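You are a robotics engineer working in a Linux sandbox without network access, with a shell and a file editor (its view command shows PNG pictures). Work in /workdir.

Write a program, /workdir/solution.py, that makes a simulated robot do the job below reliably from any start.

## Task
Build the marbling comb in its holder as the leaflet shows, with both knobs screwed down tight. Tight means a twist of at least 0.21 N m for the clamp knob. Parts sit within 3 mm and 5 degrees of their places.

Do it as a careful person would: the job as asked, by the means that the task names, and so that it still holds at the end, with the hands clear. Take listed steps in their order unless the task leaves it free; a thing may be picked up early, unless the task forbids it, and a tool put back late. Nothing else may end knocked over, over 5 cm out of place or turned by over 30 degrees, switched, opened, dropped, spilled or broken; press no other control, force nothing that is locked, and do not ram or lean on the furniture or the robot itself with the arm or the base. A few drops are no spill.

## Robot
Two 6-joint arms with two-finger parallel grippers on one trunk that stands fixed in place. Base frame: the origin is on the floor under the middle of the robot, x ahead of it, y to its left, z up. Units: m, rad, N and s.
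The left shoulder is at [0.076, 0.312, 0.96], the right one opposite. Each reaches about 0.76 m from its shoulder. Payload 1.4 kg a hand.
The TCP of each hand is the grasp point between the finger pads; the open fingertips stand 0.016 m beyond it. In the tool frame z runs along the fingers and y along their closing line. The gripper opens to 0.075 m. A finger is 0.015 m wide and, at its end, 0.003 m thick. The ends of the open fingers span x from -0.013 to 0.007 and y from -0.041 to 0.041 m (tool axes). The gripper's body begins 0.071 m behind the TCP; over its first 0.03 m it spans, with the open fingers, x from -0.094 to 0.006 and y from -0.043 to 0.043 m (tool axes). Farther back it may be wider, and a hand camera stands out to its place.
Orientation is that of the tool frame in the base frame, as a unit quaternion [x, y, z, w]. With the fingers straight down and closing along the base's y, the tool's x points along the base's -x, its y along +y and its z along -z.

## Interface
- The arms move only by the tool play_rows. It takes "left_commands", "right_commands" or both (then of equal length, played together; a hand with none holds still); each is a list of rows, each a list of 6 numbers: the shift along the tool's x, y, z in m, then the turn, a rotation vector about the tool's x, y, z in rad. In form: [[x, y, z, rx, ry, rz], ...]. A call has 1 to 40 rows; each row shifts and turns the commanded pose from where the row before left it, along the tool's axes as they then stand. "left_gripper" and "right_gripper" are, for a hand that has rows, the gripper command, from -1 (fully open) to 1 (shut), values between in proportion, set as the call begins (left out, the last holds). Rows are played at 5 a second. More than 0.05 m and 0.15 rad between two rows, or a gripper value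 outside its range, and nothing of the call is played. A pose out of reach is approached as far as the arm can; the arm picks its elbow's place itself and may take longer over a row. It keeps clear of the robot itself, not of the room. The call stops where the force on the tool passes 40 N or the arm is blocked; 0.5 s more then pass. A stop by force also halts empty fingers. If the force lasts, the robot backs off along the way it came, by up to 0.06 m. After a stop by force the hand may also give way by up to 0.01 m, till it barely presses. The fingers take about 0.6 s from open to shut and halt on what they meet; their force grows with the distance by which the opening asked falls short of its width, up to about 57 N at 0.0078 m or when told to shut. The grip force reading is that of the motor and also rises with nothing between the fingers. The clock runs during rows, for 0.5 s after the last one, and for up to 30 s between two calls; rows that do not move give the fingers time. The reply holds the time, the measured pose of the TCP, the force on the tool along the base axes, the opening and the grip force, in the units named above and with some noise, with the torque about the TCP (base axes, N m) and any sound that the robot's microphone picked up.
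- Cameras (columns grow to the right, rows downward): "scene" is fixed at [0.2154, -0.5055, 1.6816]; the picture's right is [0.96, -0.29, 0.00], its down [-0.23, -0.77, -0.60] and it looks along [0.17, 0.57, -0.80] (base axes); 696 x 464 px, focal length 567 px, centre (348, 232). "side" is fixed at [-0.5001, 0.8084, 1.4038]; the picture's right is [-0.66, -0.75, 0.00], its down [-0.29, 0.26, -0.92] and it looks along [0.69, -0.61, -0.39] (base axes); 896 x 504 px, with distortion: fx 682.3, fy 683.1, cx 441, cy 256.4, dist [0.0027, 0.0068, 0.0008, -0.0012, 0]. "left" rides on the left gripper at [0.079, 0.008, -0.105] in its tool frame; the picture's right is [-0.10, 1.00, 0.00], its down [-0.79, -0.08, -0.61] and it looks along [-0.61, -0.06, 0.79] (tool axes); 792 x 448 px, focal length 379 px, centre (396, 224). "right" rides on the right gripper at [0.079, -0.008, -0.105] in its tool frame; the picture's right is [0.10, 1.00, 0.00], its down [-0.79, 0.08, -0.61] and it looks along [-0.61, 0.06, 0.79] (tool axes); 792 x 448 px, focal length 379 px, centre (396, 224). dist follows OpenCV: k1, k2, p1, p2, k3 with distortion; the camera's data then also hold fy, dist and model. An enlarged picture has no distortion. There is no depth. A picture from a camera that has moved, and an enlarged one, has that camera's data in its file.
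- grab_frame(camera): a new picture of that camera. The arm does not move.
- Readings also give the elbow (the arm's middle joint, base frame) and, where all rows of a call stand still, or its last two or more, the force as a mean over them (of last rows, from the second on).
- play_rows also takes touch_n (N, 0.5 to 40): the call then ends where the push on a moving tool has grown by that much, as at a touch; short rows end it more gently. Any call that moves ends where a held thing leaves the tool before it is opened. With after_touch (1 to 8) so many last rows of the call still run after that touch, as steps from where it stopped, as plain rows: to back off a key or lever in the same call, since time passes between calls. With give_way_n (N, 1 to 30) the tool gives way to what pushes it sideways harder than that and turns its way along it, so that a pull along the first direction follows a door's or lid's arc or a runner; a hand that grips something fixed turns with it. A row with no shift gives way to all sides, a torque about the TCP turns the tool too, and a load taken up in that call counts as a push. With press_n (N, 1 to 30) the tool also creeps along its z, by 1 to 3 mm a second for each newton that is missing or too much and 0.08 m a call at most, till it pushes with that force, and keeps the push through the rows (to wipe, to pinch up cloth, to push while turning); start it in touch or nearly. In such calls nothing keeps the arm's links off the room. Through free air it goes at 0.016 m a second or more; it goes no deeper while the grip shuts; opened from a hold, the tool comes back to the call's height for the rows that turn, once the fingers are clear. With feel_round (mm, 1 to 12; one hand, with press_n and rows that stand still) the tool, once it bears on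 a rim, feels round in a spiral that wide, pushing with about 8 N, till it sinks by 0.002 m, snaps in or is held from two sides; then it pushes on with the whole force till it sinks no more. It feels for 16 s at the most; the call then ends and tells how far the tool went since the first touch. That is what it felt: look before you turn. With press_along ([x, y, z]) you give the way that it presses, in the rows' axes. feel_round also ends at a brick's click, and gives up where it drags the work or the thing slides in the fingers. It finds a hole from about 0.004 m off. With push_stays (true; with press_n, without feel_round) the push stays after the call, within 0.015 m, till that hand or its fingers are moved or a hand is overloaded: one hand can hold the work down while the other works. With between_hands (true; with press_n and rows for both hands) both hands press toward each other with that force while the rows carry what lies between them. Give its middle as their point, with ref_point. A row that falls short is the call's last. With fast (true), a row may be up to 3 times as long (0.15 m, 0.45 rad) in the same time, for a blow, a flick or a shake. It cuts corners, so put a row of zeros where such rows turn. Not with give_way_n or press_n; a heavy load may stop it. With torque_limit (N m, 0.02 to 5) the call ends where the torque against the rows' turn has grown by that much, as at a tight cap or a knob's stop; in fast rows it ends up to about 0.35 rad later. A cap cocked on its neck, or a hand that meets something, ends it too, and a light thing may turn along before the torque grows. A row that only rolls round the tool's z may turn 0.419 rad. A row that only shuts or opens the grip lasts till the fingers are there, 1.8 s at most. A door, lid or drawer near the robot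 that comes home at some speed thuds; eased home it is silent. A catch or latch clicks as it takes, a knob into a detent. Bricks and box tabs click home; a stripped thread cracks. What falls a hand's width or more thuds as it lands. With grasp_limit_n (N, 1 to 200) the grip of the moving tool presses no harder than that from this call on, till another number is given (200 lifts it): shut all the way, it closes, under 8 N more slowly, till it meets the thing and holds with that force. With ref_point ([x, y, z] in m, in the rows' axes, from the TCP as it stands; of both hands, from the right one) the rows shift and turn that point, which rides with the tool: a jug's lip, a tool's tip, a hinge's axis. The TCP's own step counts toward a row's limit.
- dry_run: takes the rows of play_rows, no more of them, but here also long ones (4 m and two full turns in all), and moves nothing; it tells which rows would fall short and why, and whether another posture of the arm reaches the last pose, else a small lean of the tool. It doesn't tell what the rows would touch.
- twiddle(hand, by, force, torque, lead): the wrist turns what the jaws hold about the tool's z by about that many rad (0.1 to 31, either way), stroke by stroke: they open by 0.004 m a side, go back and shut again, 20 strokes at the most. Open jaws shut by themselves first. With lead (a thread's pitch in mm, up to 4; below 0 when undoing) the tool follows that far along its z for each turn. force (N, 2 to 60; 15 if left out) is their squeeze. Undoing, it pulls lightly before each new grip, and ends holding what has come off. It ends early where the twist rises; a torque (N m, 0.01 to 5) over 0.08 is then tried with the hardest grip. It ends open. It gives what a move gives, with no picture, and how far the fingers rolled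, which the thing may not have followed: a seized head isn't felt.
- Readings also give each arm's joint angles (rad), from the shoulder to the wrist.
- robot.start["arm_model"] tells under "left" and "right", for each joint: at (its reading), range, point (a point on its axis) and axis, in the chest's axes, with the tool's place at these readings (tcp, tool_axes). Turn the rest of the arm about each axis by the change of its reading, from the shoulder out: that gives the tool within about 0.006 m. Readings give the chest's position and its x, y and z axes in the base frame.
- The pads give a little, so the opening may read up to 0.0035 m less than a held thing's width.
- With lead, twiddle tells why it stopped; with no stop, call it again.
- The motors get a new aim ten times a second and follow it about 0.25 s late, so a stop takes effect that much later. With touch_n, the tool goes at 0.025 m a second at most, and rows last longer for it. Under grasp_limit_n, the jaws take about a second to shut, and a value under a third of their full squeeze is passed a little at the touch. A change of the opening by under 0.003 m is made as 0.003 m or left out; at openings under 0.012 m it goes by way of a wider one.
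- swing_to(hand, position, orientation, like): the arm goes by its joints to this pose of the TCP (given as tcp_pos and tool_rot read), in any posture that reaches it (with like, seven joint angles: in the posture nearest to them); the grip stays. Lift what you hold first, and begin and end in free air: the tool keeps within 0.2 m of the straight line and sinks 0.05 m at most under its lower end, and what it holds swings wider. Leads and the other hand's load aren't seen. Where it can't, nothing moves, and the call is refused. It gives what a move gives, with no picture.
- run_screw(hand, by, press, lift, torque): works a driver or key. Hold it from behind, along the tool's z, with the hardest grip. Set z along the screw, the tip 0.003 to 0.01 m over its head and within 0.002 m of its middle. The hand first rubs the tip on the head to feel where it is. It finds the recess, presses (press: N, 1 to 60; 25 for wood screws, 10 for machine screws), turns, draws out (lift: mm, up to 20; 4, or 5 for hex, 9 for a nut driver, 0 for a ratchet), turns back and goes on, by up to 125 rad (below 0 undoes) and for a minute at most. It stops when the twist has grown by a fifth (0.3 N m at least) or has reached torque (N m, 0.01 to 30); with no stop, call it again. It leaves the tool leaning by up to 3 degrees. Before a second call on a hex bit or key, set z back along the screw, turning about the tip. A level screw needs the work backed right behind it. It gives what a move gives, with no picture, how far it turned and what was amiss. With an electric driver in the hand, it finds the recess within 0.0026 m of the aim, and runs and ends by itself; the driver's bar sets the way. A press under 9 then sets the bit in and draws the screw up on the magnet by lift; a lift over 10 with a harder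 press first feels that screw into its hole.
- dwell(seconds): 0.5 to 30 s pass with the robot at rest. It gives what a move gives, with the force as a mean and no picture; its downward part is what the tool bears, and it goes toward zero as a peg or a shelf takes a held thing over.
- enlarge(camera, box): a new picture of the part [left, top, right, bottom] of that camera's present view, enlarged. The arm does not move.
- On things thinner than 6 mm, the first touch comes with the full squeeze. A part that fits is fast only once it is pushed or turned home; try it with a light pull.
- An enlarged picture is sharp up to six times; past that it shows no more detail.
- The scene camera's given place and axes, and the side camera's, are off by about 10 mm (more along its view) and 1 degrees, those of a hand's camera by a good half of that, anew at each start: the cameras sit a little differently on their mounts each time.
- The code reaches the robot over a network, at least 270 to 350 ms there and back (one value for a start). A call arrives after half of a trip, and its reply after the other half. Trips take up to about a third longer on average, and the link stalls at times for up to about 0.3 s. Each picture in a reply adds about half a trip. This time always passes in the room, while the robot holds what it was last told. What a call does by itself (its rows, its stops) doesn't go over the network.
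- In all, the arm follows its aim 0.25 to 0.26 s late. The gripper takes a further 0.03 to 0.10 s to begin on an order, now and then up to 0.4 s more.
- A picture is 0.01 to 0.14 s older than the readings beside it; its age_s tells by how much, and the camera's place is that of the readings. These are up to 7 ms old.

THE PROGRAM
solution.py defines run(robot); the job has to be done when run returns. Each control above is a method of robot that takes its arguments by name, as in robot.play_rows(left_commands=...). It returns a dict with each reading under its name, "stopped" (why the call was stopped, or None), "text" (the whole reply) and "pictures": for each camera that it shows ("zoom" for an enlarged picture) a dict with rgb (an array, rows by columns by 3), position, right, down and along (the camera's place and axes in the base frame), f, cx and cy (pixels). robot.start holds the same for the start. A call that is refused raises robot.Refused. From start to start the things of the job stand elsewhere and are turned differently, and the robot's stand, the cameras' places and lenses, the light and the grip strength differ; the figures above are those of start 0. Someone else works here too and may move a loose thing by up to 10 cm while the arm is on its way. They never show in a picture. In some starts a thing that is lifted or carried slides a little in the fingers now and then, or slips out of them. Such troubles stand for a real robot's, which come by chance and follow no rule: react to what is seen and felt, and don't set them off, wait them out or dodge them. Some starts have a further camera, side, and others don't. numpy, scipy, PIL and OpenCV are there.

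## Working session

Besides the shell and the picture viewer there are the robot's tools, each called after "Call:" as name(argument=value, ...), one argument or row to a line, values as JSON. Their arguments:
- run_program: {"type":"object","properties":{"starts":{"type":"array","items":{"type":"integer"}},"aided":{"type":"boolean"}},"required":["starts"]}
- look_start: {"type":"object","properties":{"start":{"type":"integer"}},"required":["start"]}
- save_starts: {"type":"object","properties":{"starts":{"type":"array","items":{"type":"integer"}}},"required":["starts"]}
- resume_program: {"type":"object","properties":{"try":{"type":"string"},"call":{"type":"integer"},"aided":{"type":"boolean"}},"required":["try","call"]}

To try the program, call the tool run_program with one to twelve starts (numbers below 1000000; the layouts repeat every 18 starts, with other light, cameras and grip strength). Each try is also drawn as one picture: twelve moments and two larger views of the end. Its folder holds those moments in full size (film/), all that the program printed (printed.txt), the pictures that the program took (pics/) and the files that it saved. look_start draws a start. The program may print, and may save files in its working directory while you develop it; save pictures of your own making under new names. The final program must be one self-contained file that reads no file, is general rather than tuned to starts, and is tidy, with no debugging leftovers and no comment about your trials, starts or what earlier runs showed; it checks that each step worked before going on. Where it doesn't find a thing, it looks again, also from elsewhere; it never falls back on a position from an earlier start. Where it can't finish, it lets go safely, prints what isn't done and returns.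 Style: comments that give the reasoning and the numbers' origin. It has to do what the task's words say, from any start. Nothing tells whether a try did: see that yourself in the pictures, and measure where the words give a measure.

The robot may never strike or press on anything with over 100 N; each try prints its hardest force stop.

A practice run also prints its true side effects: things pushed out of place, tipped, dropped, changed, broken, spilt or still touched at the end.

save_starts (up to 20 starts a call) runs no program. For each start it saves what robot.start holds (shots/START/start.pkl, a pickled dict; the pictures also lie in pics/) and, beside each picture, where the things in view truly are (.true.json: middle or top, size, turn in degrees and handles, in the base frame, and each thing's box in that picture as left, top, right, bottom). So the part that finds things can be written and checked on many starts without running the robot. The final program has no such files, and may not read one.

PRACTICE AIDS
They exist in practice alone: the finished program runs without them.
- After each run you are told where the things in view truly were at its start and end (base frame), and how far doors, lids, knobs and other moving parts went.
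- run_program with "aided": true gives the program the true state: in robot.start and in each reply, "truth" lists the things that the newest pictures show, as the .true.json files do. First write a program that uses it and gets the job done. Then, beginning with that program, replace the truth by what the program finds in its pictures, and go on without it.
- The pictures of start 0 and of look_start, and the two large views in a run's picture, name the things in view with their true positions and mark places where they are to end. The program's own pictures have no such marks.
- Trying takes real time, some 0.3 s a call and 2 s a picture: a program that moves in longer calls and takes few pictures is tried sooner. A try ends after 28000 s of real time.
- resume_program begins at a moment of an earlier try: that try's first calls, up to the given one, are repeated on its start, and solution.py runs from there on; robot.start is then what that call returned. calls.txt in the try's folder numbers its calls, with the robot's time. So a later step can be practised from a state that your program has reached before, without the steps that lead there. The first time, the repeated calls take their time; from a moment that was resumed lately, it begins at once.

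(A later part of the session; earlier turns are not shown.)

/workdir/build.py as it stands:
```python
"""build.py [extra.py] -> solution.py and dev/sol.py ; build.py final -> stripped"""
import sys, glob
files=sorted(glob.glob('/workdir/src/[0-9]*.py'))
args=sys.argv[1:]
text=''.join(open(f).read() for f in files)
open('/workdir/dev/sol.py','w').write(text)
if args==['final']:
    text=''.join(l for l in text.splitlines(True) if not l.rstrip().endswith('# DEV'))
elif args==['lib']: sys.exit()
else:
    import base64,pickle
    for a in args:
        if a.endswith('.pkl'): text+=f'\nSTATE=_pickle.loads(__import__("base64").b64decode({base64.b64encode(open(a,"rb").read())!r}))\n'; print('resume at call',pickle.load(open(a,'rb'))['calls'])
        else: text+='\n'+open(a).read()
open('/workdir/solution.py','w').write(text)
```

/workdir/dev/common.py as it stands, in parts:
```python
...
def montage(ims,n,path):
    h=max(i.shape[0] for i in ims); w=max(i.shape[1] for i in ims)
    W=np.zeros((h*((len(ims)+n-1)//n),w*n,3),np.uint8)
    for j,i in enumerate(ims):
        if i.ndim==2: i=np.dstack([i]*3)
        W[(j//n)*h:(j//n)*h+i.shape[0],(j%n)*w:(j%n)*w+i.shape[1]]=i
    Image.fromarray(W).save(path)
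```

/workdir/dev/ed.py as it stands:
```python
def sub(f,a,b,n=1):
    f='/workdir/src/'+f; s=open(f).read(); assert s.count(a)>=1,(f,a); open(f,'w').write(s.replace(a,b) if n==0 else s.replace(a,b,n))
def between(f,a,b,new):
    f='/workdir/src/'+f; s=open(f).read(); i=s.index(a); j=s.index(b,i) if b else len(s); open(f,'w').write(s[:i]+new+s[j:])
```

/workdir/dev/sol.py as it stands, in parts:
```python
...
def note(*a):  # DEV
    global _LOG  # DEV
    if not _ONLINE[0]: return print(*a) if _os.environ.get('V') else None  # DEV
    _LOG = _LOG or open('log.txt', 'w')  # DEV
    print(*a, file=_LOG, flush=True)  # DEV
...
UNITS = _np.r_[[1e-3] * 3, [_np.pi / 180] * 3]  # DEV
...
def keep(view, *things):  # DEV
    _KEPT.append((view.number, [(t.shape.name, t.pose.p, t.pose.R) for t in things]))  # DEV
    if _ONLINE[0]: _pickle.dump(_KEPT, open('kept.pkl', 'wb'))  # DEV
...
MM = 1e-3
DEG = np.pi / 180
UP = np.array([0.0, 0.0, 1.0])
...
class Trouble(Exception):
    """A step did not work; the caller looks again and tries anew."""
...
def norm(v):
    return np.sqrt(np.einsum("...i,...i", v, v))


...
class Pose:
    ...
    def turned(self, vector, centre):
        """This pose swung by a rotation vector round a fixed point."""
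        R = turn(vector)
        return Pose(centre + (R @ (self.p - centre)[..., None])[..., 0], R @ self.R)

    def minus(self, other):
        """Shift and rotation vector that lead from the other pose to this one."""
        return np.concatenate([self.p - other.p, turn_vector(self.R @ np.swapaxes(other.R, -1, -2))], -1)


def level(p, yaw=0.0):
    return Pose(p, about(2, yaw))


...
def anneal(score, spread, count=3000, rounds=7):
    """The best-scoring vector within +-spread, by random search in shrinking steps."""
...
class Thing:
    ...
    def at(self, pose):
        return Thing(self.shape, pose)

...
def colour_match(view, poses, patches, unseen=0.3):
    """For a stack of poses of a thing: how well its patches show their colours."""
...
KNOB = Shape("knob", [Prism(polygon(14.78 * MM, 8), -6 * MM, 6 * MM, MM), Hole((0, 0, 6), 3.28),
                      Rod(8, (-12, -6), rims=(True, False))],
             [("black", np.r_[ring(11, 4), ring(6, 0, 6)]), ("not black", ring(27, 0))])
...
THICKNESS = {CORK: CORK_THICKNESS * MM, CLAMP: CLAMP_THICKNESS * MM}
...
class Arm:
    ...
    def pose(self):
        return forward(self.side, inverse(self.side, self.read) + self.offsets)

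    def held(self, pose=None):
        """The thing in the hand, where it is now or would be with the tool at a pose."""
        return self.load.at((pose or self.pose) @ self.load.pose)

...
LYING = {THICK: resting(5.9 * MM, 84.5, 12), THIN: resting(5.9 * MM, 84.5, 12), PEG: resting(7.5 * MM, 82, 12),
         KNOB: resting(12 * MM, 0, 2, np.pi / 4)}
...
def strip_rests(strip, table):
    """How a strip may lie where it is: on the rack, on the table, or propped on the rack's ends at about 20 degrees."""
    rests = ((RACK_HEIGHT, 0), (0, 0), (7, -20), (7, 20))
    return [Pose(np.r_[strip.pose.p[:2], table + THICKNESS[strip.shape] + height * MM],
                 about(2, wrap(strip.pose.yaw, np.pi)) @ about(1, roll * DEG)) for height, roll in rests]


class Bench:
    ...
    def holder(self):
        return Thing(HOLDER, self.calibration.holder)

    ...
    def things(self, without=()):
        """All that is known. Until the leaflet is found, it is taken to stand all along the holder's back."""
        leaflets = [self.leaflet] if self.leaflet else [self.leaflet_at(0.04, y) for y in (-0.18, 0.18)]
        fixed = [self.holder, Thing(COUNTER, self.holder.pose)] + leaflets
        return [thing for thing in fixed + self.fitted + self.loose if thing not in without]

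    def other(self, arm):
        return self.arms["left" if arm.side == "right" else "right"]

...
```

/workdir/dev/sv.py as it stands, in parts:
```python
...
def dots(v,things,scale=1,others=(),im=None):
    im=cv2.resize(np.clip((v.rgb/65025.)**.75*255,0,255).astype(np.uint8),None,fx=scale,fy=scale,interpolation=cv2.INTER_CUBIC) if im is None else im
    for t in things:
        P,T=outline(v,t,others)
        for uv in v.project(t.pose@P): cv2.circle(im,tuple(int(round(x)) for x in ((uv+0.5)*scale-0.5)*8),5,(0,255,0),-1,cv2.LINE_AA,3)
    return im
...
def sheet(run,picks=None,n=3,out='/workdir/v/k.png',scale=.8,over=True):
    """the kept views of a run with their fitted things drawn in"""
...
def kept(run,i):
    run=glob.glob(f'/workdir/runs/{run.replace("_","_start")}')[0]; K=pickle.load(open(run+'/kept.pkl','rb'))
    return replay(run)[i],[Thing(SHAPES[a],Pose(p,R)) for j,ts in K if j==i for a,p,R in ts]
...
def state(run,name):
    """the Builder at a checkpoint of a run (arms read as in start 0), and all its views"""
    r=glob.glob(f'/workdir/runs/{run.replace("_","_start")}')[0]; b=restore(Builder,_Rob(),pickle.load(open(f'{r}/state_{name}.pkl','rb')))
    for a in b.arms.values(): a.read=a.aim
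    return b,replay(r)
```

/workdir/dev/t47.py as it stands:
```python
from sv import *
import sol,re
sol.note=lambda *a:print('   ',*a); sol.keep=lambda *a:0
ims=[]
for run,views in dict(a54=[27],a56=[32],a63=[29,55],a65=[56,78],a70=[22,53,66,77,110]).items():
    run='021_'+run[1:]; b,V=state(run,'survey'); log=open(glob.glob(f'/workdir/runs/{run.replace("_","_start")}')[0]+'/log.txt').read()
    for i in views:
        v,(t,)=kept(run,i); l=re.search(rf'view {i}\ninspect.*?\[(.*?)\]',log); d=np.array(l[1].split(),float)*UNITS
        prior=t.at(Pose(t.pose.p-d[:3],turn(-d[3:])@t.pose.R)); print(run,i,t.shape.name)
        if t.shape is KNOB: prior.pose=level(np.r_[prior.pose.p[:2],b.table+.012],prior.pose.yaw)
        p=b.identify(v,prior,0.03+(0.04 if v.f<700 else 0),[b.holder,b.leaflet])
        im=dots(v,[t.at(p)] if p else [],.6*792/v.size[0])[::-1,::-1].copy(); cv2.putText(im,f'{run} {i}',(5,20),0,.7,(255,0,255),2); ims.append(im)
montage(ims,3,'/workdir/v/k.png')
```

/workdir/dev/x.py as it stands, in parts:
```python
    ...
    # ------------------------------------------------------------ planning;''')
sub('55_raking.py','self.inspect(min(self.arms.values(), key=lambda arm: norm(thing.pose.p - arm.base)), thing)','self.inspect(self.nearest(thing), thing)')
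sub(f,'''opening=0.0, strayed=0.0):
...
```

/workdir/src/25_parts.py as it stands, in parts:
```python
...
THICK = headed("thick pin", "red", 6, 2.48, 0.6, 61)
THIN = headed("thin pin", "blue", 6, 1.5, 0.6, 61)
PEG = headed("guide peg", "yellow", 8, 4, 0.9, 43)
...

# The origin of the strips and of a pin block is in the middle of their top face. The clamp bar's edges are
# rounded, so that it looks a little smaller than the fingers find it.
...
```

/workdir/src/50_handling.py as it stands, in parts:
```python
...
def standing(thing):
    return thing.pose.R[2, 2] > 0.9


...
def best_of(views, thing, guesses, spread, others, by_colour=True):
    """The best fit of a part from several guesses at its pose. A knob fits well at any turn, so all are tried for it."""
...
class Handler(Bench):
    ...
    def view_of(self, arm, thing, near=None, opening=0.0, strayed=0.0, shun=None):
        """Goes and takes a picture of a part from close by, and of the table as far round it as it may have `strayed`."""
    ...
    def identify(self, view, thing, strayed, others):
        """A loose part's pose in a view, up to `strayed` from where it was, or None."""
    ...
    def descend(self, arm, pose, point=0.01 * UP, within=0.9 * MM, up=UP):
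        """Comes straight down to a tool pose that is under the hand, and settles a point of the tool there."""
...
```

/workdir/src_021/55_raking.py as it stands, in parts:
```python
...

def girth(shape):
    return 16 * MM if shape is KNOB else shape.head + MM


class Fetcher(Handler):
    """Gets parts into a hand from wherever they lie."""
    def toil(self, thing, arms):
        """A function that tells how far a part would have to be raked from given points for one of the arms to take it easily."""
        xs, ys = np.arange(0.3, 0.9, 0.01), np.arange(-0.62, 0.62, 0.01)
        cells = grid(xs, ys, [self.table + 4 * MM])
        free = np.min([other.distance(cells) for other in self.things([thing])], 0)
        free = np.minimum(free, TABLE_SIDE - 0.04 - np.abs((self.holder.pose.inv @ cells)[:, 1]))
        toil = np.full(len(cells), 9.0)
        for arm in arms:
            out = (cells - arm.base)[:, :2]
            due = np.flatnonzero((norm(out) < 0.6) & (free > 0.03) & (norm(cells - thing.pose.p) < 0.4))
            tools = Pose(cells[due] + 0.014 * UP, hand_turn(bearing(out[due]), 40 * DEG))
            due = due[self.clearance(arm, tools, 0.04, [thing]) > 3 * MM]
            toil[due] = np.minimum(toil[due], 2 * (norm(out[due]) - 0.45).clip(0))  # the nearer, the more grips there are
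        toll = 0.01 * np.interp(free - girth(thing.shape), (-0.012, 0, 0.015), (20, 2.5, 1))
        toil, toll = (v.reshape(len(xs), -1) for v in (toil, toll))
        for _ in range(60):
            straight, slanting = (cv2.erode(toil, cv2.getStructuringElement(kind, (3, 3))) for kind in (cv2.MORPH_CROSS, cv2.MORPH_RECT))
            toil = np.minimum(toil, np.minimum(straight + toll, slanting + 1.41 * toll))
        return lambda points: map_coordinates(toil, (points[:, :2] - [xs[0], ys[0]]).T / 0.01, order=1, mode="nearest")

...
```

View /workdir/v/k.png

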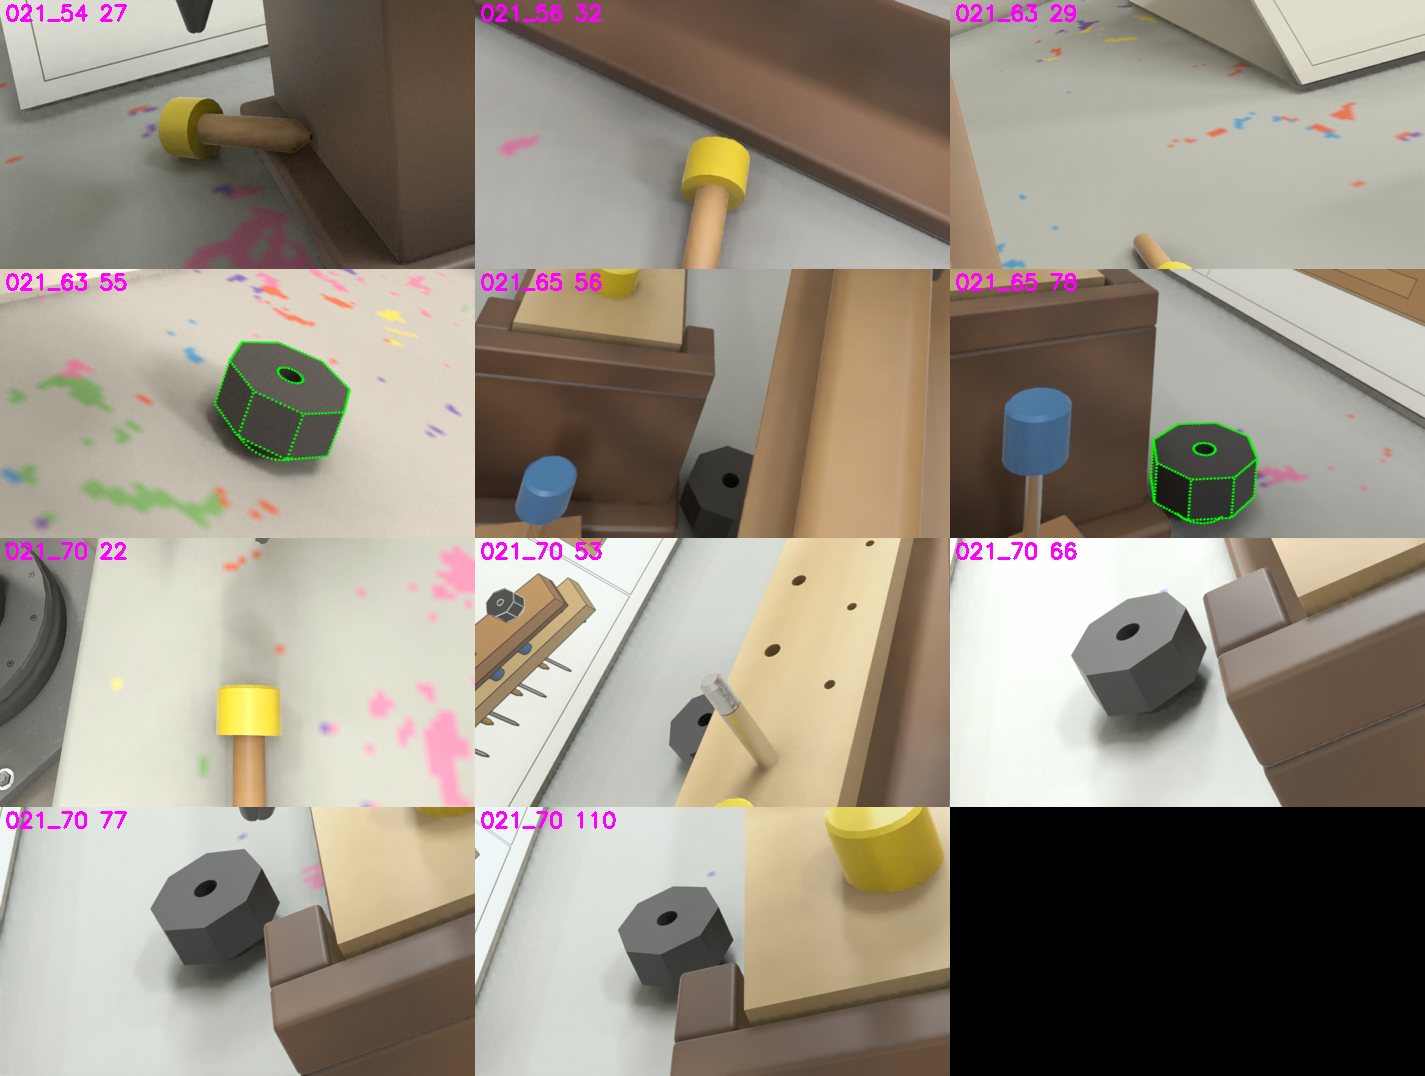

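```bash
cd /workdir/dev; cat > t48.py <<'EOF'
from sv import *
ims=[]
for run,views in dict(a54=[27],a56=[32],a70=[22,66,77,110]).items():
    run='021_'+run[1:]; b,V=state(run,'survey')
    for i in views:
        v,(t,)=kept(run,i); print(run,i,v.f,v.side,v.pose.p,norm(v.pose.p-t.pose.p))
        im=dots(v,[t,b.holder],.8*792/v.size[0])[::-1,::-1].copy(); cv2.putText(im,f'{run} {i}',(5,20),0,.7,(255,0,255),2); ims.append(im)
montage(ims,2,'/workdir/v/k.png')
EOF
python t48.py; grep -E "^(mount|sight)" ../runs/021_start70/log.txt | tr '\n' ';'
```

```text
021_54 27 1068.0 left [0.455  0.2469 0.8351] 0.17866874514768602
021_56 32 1142.8 right [ 0.4022 -0.1271  0.895 ] 0.19375006856297997
021_70 22 944.2 right [ 0.3707 -0.2651  0.8983] 0.15551869946796917
021_70 66 1512.7 left [0.6552 0.2921 0.8684] 0.23796354286098617
021_70 77 1818.6 left [0.6353 0.32   0.9102] 0.2886116146384702
021_70 110 1407.2 left [0.6259 0.2918 0.893 ] 0.2220533361512667
mount left 0.983957219251337 [-2.69  4.11 -4.7  -0.18 -0.28  0.17];sight left 0 0.98 738;sight left 0 0.97 699;sight left 0 1.0 582;sight left 0 0.98 656;sight left 0 0.9 715;sight left 0 0.99 568;mount right 0.9893048128342246 [-1.68 -1.64 -0.81  0.28  0.42  0.  ];sight right 0 0.99 718;sight right 0 0.98 732;sight right 0 0.99 581;sight right 0 0.97 662;sight right 0 0.96 737;sight right 0 0.99 533;sight right 0 0.97 276;
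```

View /workdir/v/k.png

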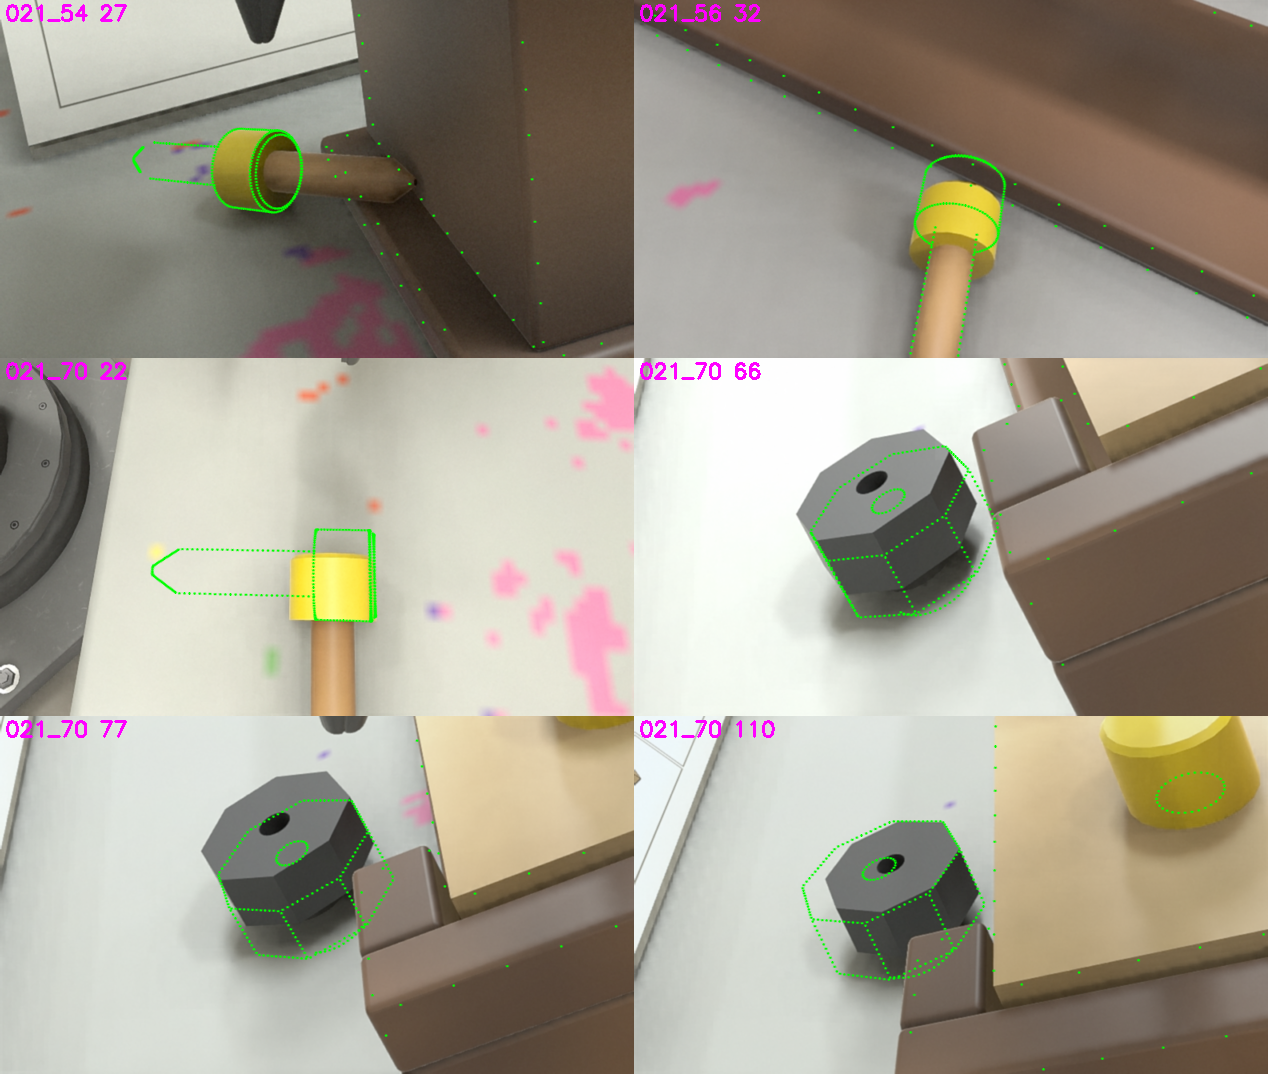

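```bash
cd /workdir/dev; cat > p1.py <<'EOF'
from ed import *
between('50_handling.py','    def identify(','    def descend(','''    def identify(self, view, thing, strayed, others, by_colour=True):
        """The best fit of a loose part in a view, up to `strayed` from where it was."""
        shape, pose, slip = thing.shape, thing.pose, 2 if by_colour else 3

        def moved(x):
            return thing.pose.turned(x[..., 2:] * UP, thing.pose.p) + x * [1, 1, 0]

        def likeness(x):  # what is known to be another part of its kind does not count
            twins = sum(norm(moved(x).p - other.pose.p) < 0.02 for other in others if other.shape is shape)
            return colour_match(view, moved(x), shape.patches) - norm(x[:, :2]) - twins

        if strayed:
            pose = moved(anneal(likeness, [strayed, strayed, np.pi])[0])
        if shape in THICKNESS:
            guesses = sorted(strip_rests(thing, self.table), key=lambda rest: norm((rest.minus(pose) * [1, 1, 1, 0.03, 0.03, 0])))
            guesses, spread = guesses + [pose], [3, 4, 1.5, 0.4, 1.5, 0.7]
        elif shape is KNOB:
            guesses, spread = [pose @ level((0, 0, 0), a * DEG) for a in (0, 22.5)], [slip, slip, 0.7, 0.3, 0.3, 6]
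        elif standing(thing):
            guesses, spread = [pose], [2, 2, 0.7, 1.5, 1.5, 0]
        else:  # from afar the head is found more surely than the way that the shaft points
            guesses = [pose.turned(a * DEG * UP, pose.p) for a in (0, 45, -45, 90, -90, 135, -135, 180)]
            spread = [0.7, slip, slip, 9, slip, 0]
        best = best_of([view], thing, guesses, spread, others, by_colour)
        colour = colour_match(view, best.pose, shape.patches[:1], unseen=0.6)
        note("inspect", shape.name, round(best.share, 2), best.count, round(colour, 2), (best.pose.minus(thing.pose) / UNITS).round(1), "at", (self.holder.pose.inv @ best.pose.p / MM + 71 * UP).round(1), strayed)  # DEV
        keep(view, thing.at(best.pose))  # DEV
        return best._replace(share=best.share - 0.19 * (colour < 0.15 or best.count < 40))

    def inspect(self, arm, thing, near=None, opening=0.0, strayed=0.0):
        """Finds a loose part anew. One that lies alone is sought farther round if need be, and then from elsewhere."""
        alone, eye = thing.shape is KNOB or thing.shape in LYING and not standing(thing), None
        for wider in (0, 0.07)[:1 + alone]:
            view = self.view_of(arm, thing, None if wider else near, opening, strayed + wider, eye)
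            others, eye = self.things([thing]) + ([arm.held()] if arm.load else []), view.pose.p
            fits = [self.identify(view, thing, strayed + wider, others)]
            if alone and fits[0].share < 0.88:  # gloss and shadow shift the colours, so this goes by the edges in the end
                fits.append(self.identify(view, thing, strayed + wider + 0.03, others, by_colour=False))
            best = max(fits, key=lambda fit: fit.share)
            if best.share > 0.66:
                thing.pose = best.pose
                return
        self.misses.append(thing)
        raise Trouble(f"a {thing.shape.name} is not where it was")

''')
EOF
python p1.py; cd ..; python build.py lib; cd dev; sed -i 's/p=b.identify(v,prior,0.03+(0.04 if v.f<700 else 0),\[b.holder,b.leaflet\])/t0=time.time(); f=b.identify(v,prior,0.03+(0.04 if v.f<700 else 0),[b.holder,b.leaflet],False); p=f.pose; print("   ",round(time.time()-t0,1))/' t47.py; python t47.py
```

```text
021_54 27 guide peg
    inspect guide peg 0.96 257 0.3 [  2.2   2.    0.2 -12.8  12.3 -17.1] at [ 32.2 216.4   7.5] 0.03
    0.3
021_56 32 guide peg
    inspect guide peg 0.99 202 0.48 [-0.9  0.4  1.2 -0.3  0.3  2.3] at [-56.9   8.9   8.6] 0.03
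    0.3
021_63 29 guide peg
    inspect guide peg 0.14 27 0.0 [-17.5  47.5  -0.2   3.2  -2.   46.8] at [ 74.4 358.2   8.1] 0.03
    1.5
021_63 55 knob
    inspect knob 0.95 213 0.98 [   5.8   -5.3   -0.3    0.    -0.2 -129.8] at [ 107.1 -283.8   11.7] 0.03
    0.4
021_65 56 knob
    inspect knob 0.68 129 0.57 [  2.9 -15.6   0.1   0.2  -0.2 -89.7] at [  56.2 -186.1   12.1] 0.03
    0.4
021_65 78 knob
    inspect knob 0.89 199 0.98 [ 21.4  29.4  -0.2   0.2  -0.2 -63.7] at [  55.9 -185.5   11.8] 0.03
    0.4
021_70 22 guide peg
    inspect guide peg 0.96 218 0.78 [ 2.8 -2.1  1.2  0.4  0.8 -0.1] at [-235.2 -257.     8.7] 0.03
    0.3
021_70 53 knob
    inspect knob 0.86 56 0.33 [-19.   39.3  -0.5  -0.    0.1 102.7] at [67.8 72.2 11.5] 0.03
    0.4
021_70 66 knob
    inspect knob 0.39 95 0.67 [  5.    9.8   0.7   0.2   0.2 -46.5] at [65.3 81.3 12.7] 0.03
    0.4
021_70 77 knob
    inspect knob 0.94 224 0.53 [  0.7  -1.5  -0.    0.1   0.4 134.4] at [68.5 71.2 12. ] 0.03
    0.4
021_70 110 knob
    inspect knob 0.92 180 0.59 [ 16.8 -26.1   0.4  -0.3  -0.   34.5] at [69.1 71.5 12.4] 0.03
    0.4
```

View /workdir/v/k.png

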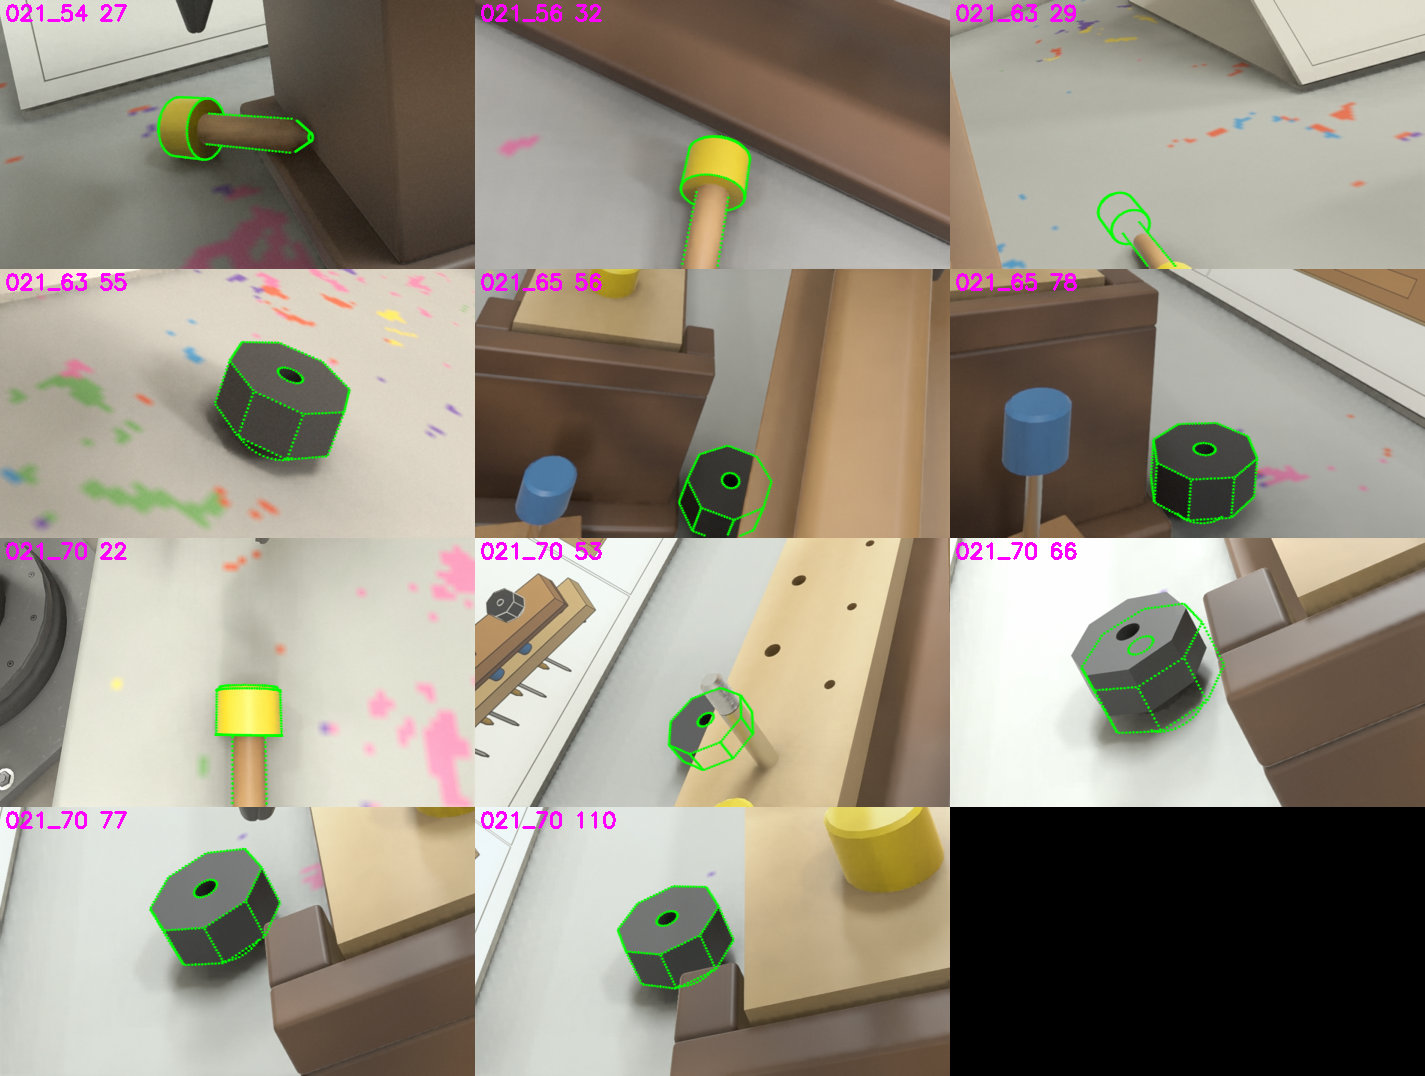

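```bash
cd /workdir/dev; cat > p1.py <<'EOF'
from ed import *
sub('50_handling.py','''shape, pose, slip = thing.shape, thing.pose, 2 if by_colour else 3''','''shape, pose, slip = thing.shape, thing.pose, 2 if by_colour else 0.4 * girth(thing.shape) / MM''')
sub('50_handling.py','''spread = [0.7, slip, slip, 9, slip, 0]''','''spread = [0.7, slip, slip, 9, slip - 1, 0]''')
sub('55_raking.py','''def girth(shape):
    return 16 * MM if shape is KNOB else shape.head + MM


''','')
sub('25_parts.py','''# The origin of the strips and of a pin block''','''GIRTH = {THICK: 7 * MM, THIN: 7 * MM, PEG: 9 * MM, KNOB: 16 * MM}  # how near a lying part's origin comes to a wall

# The origin of the strips and of a pin block''')
sub('50_handling.py','girth(thing.shape)','GIRTH[thing.shape]',0)
sub('55_raking.py','girth(thing.shape)','GIRTH[thing.shape]',0)
EOF
python p1.py; cd ..; python build.py lib; cd dev; python t47.py | grep inspect; grep -n -E "^(STEP|view|bar|in hand|on |off|seated|TROUBLE)" ../runs/021_start59/log.txt | awk '/STEP 16/{p=1} p' | cut -c1-150 | grep -v "^[0-9]*:view" | head -70
```

```text
    inspect guide peg 0.96 259 0.3 [  2.2   2.    0.2 -12.8  12.3 -17.2] at [ 32.2 216.4   7.5] 0.03
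    inspect guide peg 0.99 202 0.48 [-0.9  0.4  1.2 -0.3  0.3  2.3] at [-56.9   8.9   8.6] 0.03
    inspect guide peg 0.19 63 0.0 [-29.2  52.9  -1.6  -0.8  -3.9 -87.5] at [ 62.5 363.4   6.8] 0.03
    inspect knob 0.95 213 0.98 [   5.8   -5.3   -0.3    0.    -0.2 -129.8] at [ 107.1 -283.8   11.7] 0.03
    inspect knob 0.68 129 0.57 [  2.9 -15.7   0.1   0.2  -0.2 -89.8] at [  56.2 -186.2   12.1] 0.03
    inspect knob 0.88 198 0.98 [ 21.4  29.4  -0.2   0.2  -0.2 -63.7] at [  55.9 -185.6   11.8] 0.03
    inspect guide peg 0.96 219 0.78 [ 2.8 -2.1  1.2  0.4  0.8 -0.1] at [-235.2 -257.     8.7] 0.03
    inspect knob 0.85 57 0.33 [-19.2  39.5  -0.2   0.    0.1 102.4] at [67.6 72.4 11.8] 0.03
    inspect knob 0.95 238 0.22 [  8.1  -0.3  -0.2  -0.3  -0.2 -87.5] at [68.8 71.3 11.8] 0.03
    inspect knob 0.94 224 0.55 [ 0.7 -1.6 -0.1 -0.1  0.4 89.4] at [68.6 71.1 11.9] 0.03
    inspect knob 0.92 180 0.59 [ 16.8 -26.1   0.3  -0.3   0.   34.5] at [69.1 71.4 12.3] 0.03
380:STEP 16 clamp bar 357.2 77
446:in hand 0.78 159 [10.9 -8.   1.3  0.7 -1.   0.3]
447:bar 0.97 73 [ 1.6 -0.7  0.6] [0. 0. 0.]
461:in hand 0.77 188 [ 2.1  0.2 -1.1  0.3 -0.  -0. ]
462:bar 0.77 47 [3.2 1.5 2.6] [0.1 0.  0. ]
463:off [[-1.6, -1.6, 0.5], [-1.0, -1.6, 1.3]]
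475:in hand 0.94 226 [ 0.7 -1.8 -2.5 -0.8 -0.2 -0.9]
476:bar 0.88 68 [6.8 1.7 3.1] [0.  0.1 0. ]
477:off [[-8.7, -3.6, -1.1], [-4.2, -3.6, -5.5]]
491:in hand 0.96 192 [-0.6 -0.7  0.1 -0.1  0.1 -0.3]
492:bar 0.91 48 [-0.4  0.4  0.2] [-0.2  0.   0. ]
493:off [[-0.8, -0.5, 1.5], [0.2, -0.5, 3.2]]
499:in hand 0.95 216 [ 0.6  0.2  0.6 -0.1 -0.1 -0. ]
500:bar 0.92 58 [ 0.4 -0.1 -0.1] [ 0.   0.  -0.1]
501:on 0 [[0.9, 1.0, -5.4], [-0.2, 1.0, -5.4]] [-1.7  0.7  0.7]
508:bar 0.76 96 [-0.1  2.9 -0.2] [-0.   0.1  0.1]
509:seated clamp bar 0.49 105 0 [-0.2 -0.  -2.4 -3.6  1.5  0. ]
510:TROUBLE a clamp bar does not seem to sit in its place persist:2317/lay:2151/confirm:2020
520:bar 0.62 89 [3.9 0.4 4. ] [0.2 0.  0.1]
521:seated clamp bar 0.53 176 0 [-0.3  0.8 -3.5  2.5  0.4 -0.1]
588:TROUBLE a clamp bar is not where it was persist:2317/lay:2140/fetch_strip:2130/fetch:1900/inspect:1628
595:bar 0.63 61 [ 4.8 -1.8  3.1] [ 0.1 -0.  -0.2]
596:seated clamp bar 0.73 185 0 [  0.3  -0.6 -10.7   0.2  -0.2  -0.1]
598:STEP 17 knob 545.0 106
624:in hand 0.93 164 [-0.6 -0.4  0. ] tip [ 0.5 -0.2  0.5]
625:bar 0.94 16 [ 0.8 -0.6 -0. ] [-0. -0. -0.]
637:in hand 0.93 165 [-0.1  0.  -0. ] tip [ 0. -0. -0.]
638:bar 0.92 24 [ 0.4 -0.9  0.2] [0. 0. 0.]
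639:off [[0.5, 0.9, 3.8]]
647:in hand 0.97 171 [-0.  0.  0.] tip [-0. -0.  0.]
648:bar 0.96 24 [ 0.3 -0.2  0.1] [-0.  -0.   0.1]
649:off [[0.1, -0.0, 3.6]]
653:in hand 0.93 164 [ 0.  0. -0.] tip [ 0.  0. -0.]
654:bar 0.46 26 [ 1.1 -0.8  0.5] [ 0.1  0.  -0.1]
655:on 0 [[-0.5, -1.1, -7.1]] [-2.5 -0.8  3.8]
822:bar 0.93 99 [-0.2  0.1  0.6] [ 0.2  0.  -0.3]
823:seated knob 0.95 200 0 [-0.3 -0.8 -0.3  0.  -0.2 10.6]
825:STEP 18 knob 853.0 117
852:in hand 0.89 154 [ 0.3 -0.1 -0. ] tip [-1.  -0.   0.8]
853:bar 0.76 16 [1.9 0.1 3.4] [-0. -0.  0.]
865:in hand 0.89 154 [-0. -0. -0.] tip [ 0. -0.  0.]
866:bar 0.83 20 [ 2.2 -1.5  2.6] [-0.1  0.   0.1]
867:off [[-1.2, 1.1, -0.1]]
875:in hand 0.91 158 [ 0.  0. -0.] tip [ 0.  0. -0.]
876:bar 0.53 23 [-0.1  0.1  0.9] [-0.   0.1  0. ]
877:off [[0.1, 0.6, 2.4]]
881:in hand 0.9 153 [-0.   0.1 -0. ] tip [-0.1  0.   0. ]
882:bar 0.62 24 [-1.  -0.5 -0.5] [-0.1  0.   0. ]
883:on 0 [[4.3, -2.0, -2.2]] [-0.3  0.7  4.3]
887:in hand 0.9 151 [ 0. -0. -0.] tip [-0. -0. -0.]
888:bar 0.51 20 [-1.3  0.7  0. ] [ 0.1 -0.1 -0.1]
889:on 1 [[5.1, -2.0, -3.3]] [ 0.8  0.  -0.6]
893:in hand 0.91 153 [-0. -0. -0.] tip [ 0. -0. -0.]
894:bar 0.44 18 [-1.4 -0.   0.2] [ 0.2 -0.1 -0.1]
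895:on 2 [[4.9, -2.6, -2.8]] [ 0.4 -0.4 -0.5]
899:in hand 0.9 157 [ 0.  0. -0.] tip [ 0.  0. -0.]
900:bar 0.44 14 [-0.8  0.6  0.5] [-0. -0.  0.]
912:in hand 0.9 156 [-0. -0. -0.] tip [ 0. -0. -0.]
913:bar 0.57 26 [ 3.1 -0.5 -1.6] [ 0.1 -0.   0.1]
914:off [[0.2, 0.1, 2.6]]
918:in hand 0.87 151 [-0.   0.1 -0. ] tip [-0.1  0.   0. ]
919:bar 0.49 19 [-0.9  0.4 -0.7] [-0.1  0.  -0. ]
920:on 0 [[3.0, -1.8, -2.4]] [-0.8 -0.5  2.5]
924:in hand 0.89 148 [ 0. -0.  0.] tip [-0.  0.  0.]
925:bar 0.45 17 [-0.8 -0.2  0.2] [-0.1  0.   0. ]
926:on 1 [[5.4, -3.0, -4.4]] [ 0.7  0.2 -0.8]
930:in hand 0.9 151 [-0. -0. -0.] tip [ 0. -0. -0.]
931:bar 0.46 18 [-2.5 -0.5  0.7] [-0.1 -0.   0. ]
932:on 2 [[5.0, -2.5, -4.4]] [-0.1 -0.4 -0.4]
936:in hand 0.89 155 [ 0.  0. -0.] tip [ 0.  0. -0.]
```

```bash
cd /workdir/dev; sed -n '440,510p' ../runs/021_start59/log.txt | grep -E "^view" | tr '\n' ' '; python - <<'EOF'
from sv import *
K=pickle.load(open('/workdir/runs/021_start59/kept.pkl','rb'))
print([(k[0],[t[0] for t in k[1]]) for k in K if 40<k[0]<75][:20])
import re
L=open('/workdir/runs/021_start59/log.txt').read().split('\n')[440:500]
vs=[int(l.split()[1]) for l in L if l.startswith('view ')]
sheet('021_59',vs[:6]+vs[-2:],2,scale=.85)
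EOF
```

```text
viewpoint right 1017 0.58 view 53 view 54 view 55 view 56 view 57 view 58 view 59 view 60 view 61 view 62 view 63 view 64 [(41, ['cork strip', 'hand', 'pin bar']), (42, ['cork strip', 'hand', 'pin bar']), (43, ['cork strip', 'hand', 'pin bar']), (44, ['cork strip', 'hand', 'pin bar']), (45, ['cork strip', 'hand', 'pin bar']), (46, ['cork strip', 'hand', 'pin bar']), (47, ['cork strip', 'pin bar']), (48, ['cork strip', 'pin bar']), (47, ['cork strip']), (48, ['cork strip']), (49, ['clamp bar']), (50, ['clamp bar']), (51, ['clamp bar']), (52, ['clamp bar']), (53, ['clamp bar', 'hand', 'pin bar']), (54, ['clamp bar', 'hand', 'pin bar']), (55, ['clamp bar', 'hand', 'pin bar']), (56, ['clamp bar', 'hand', 'pin bar']), (57, ['clamp bar', 'hand', 'pin bar']), (58, ['clamp bar', 'hand', 'pin bar'])]
```

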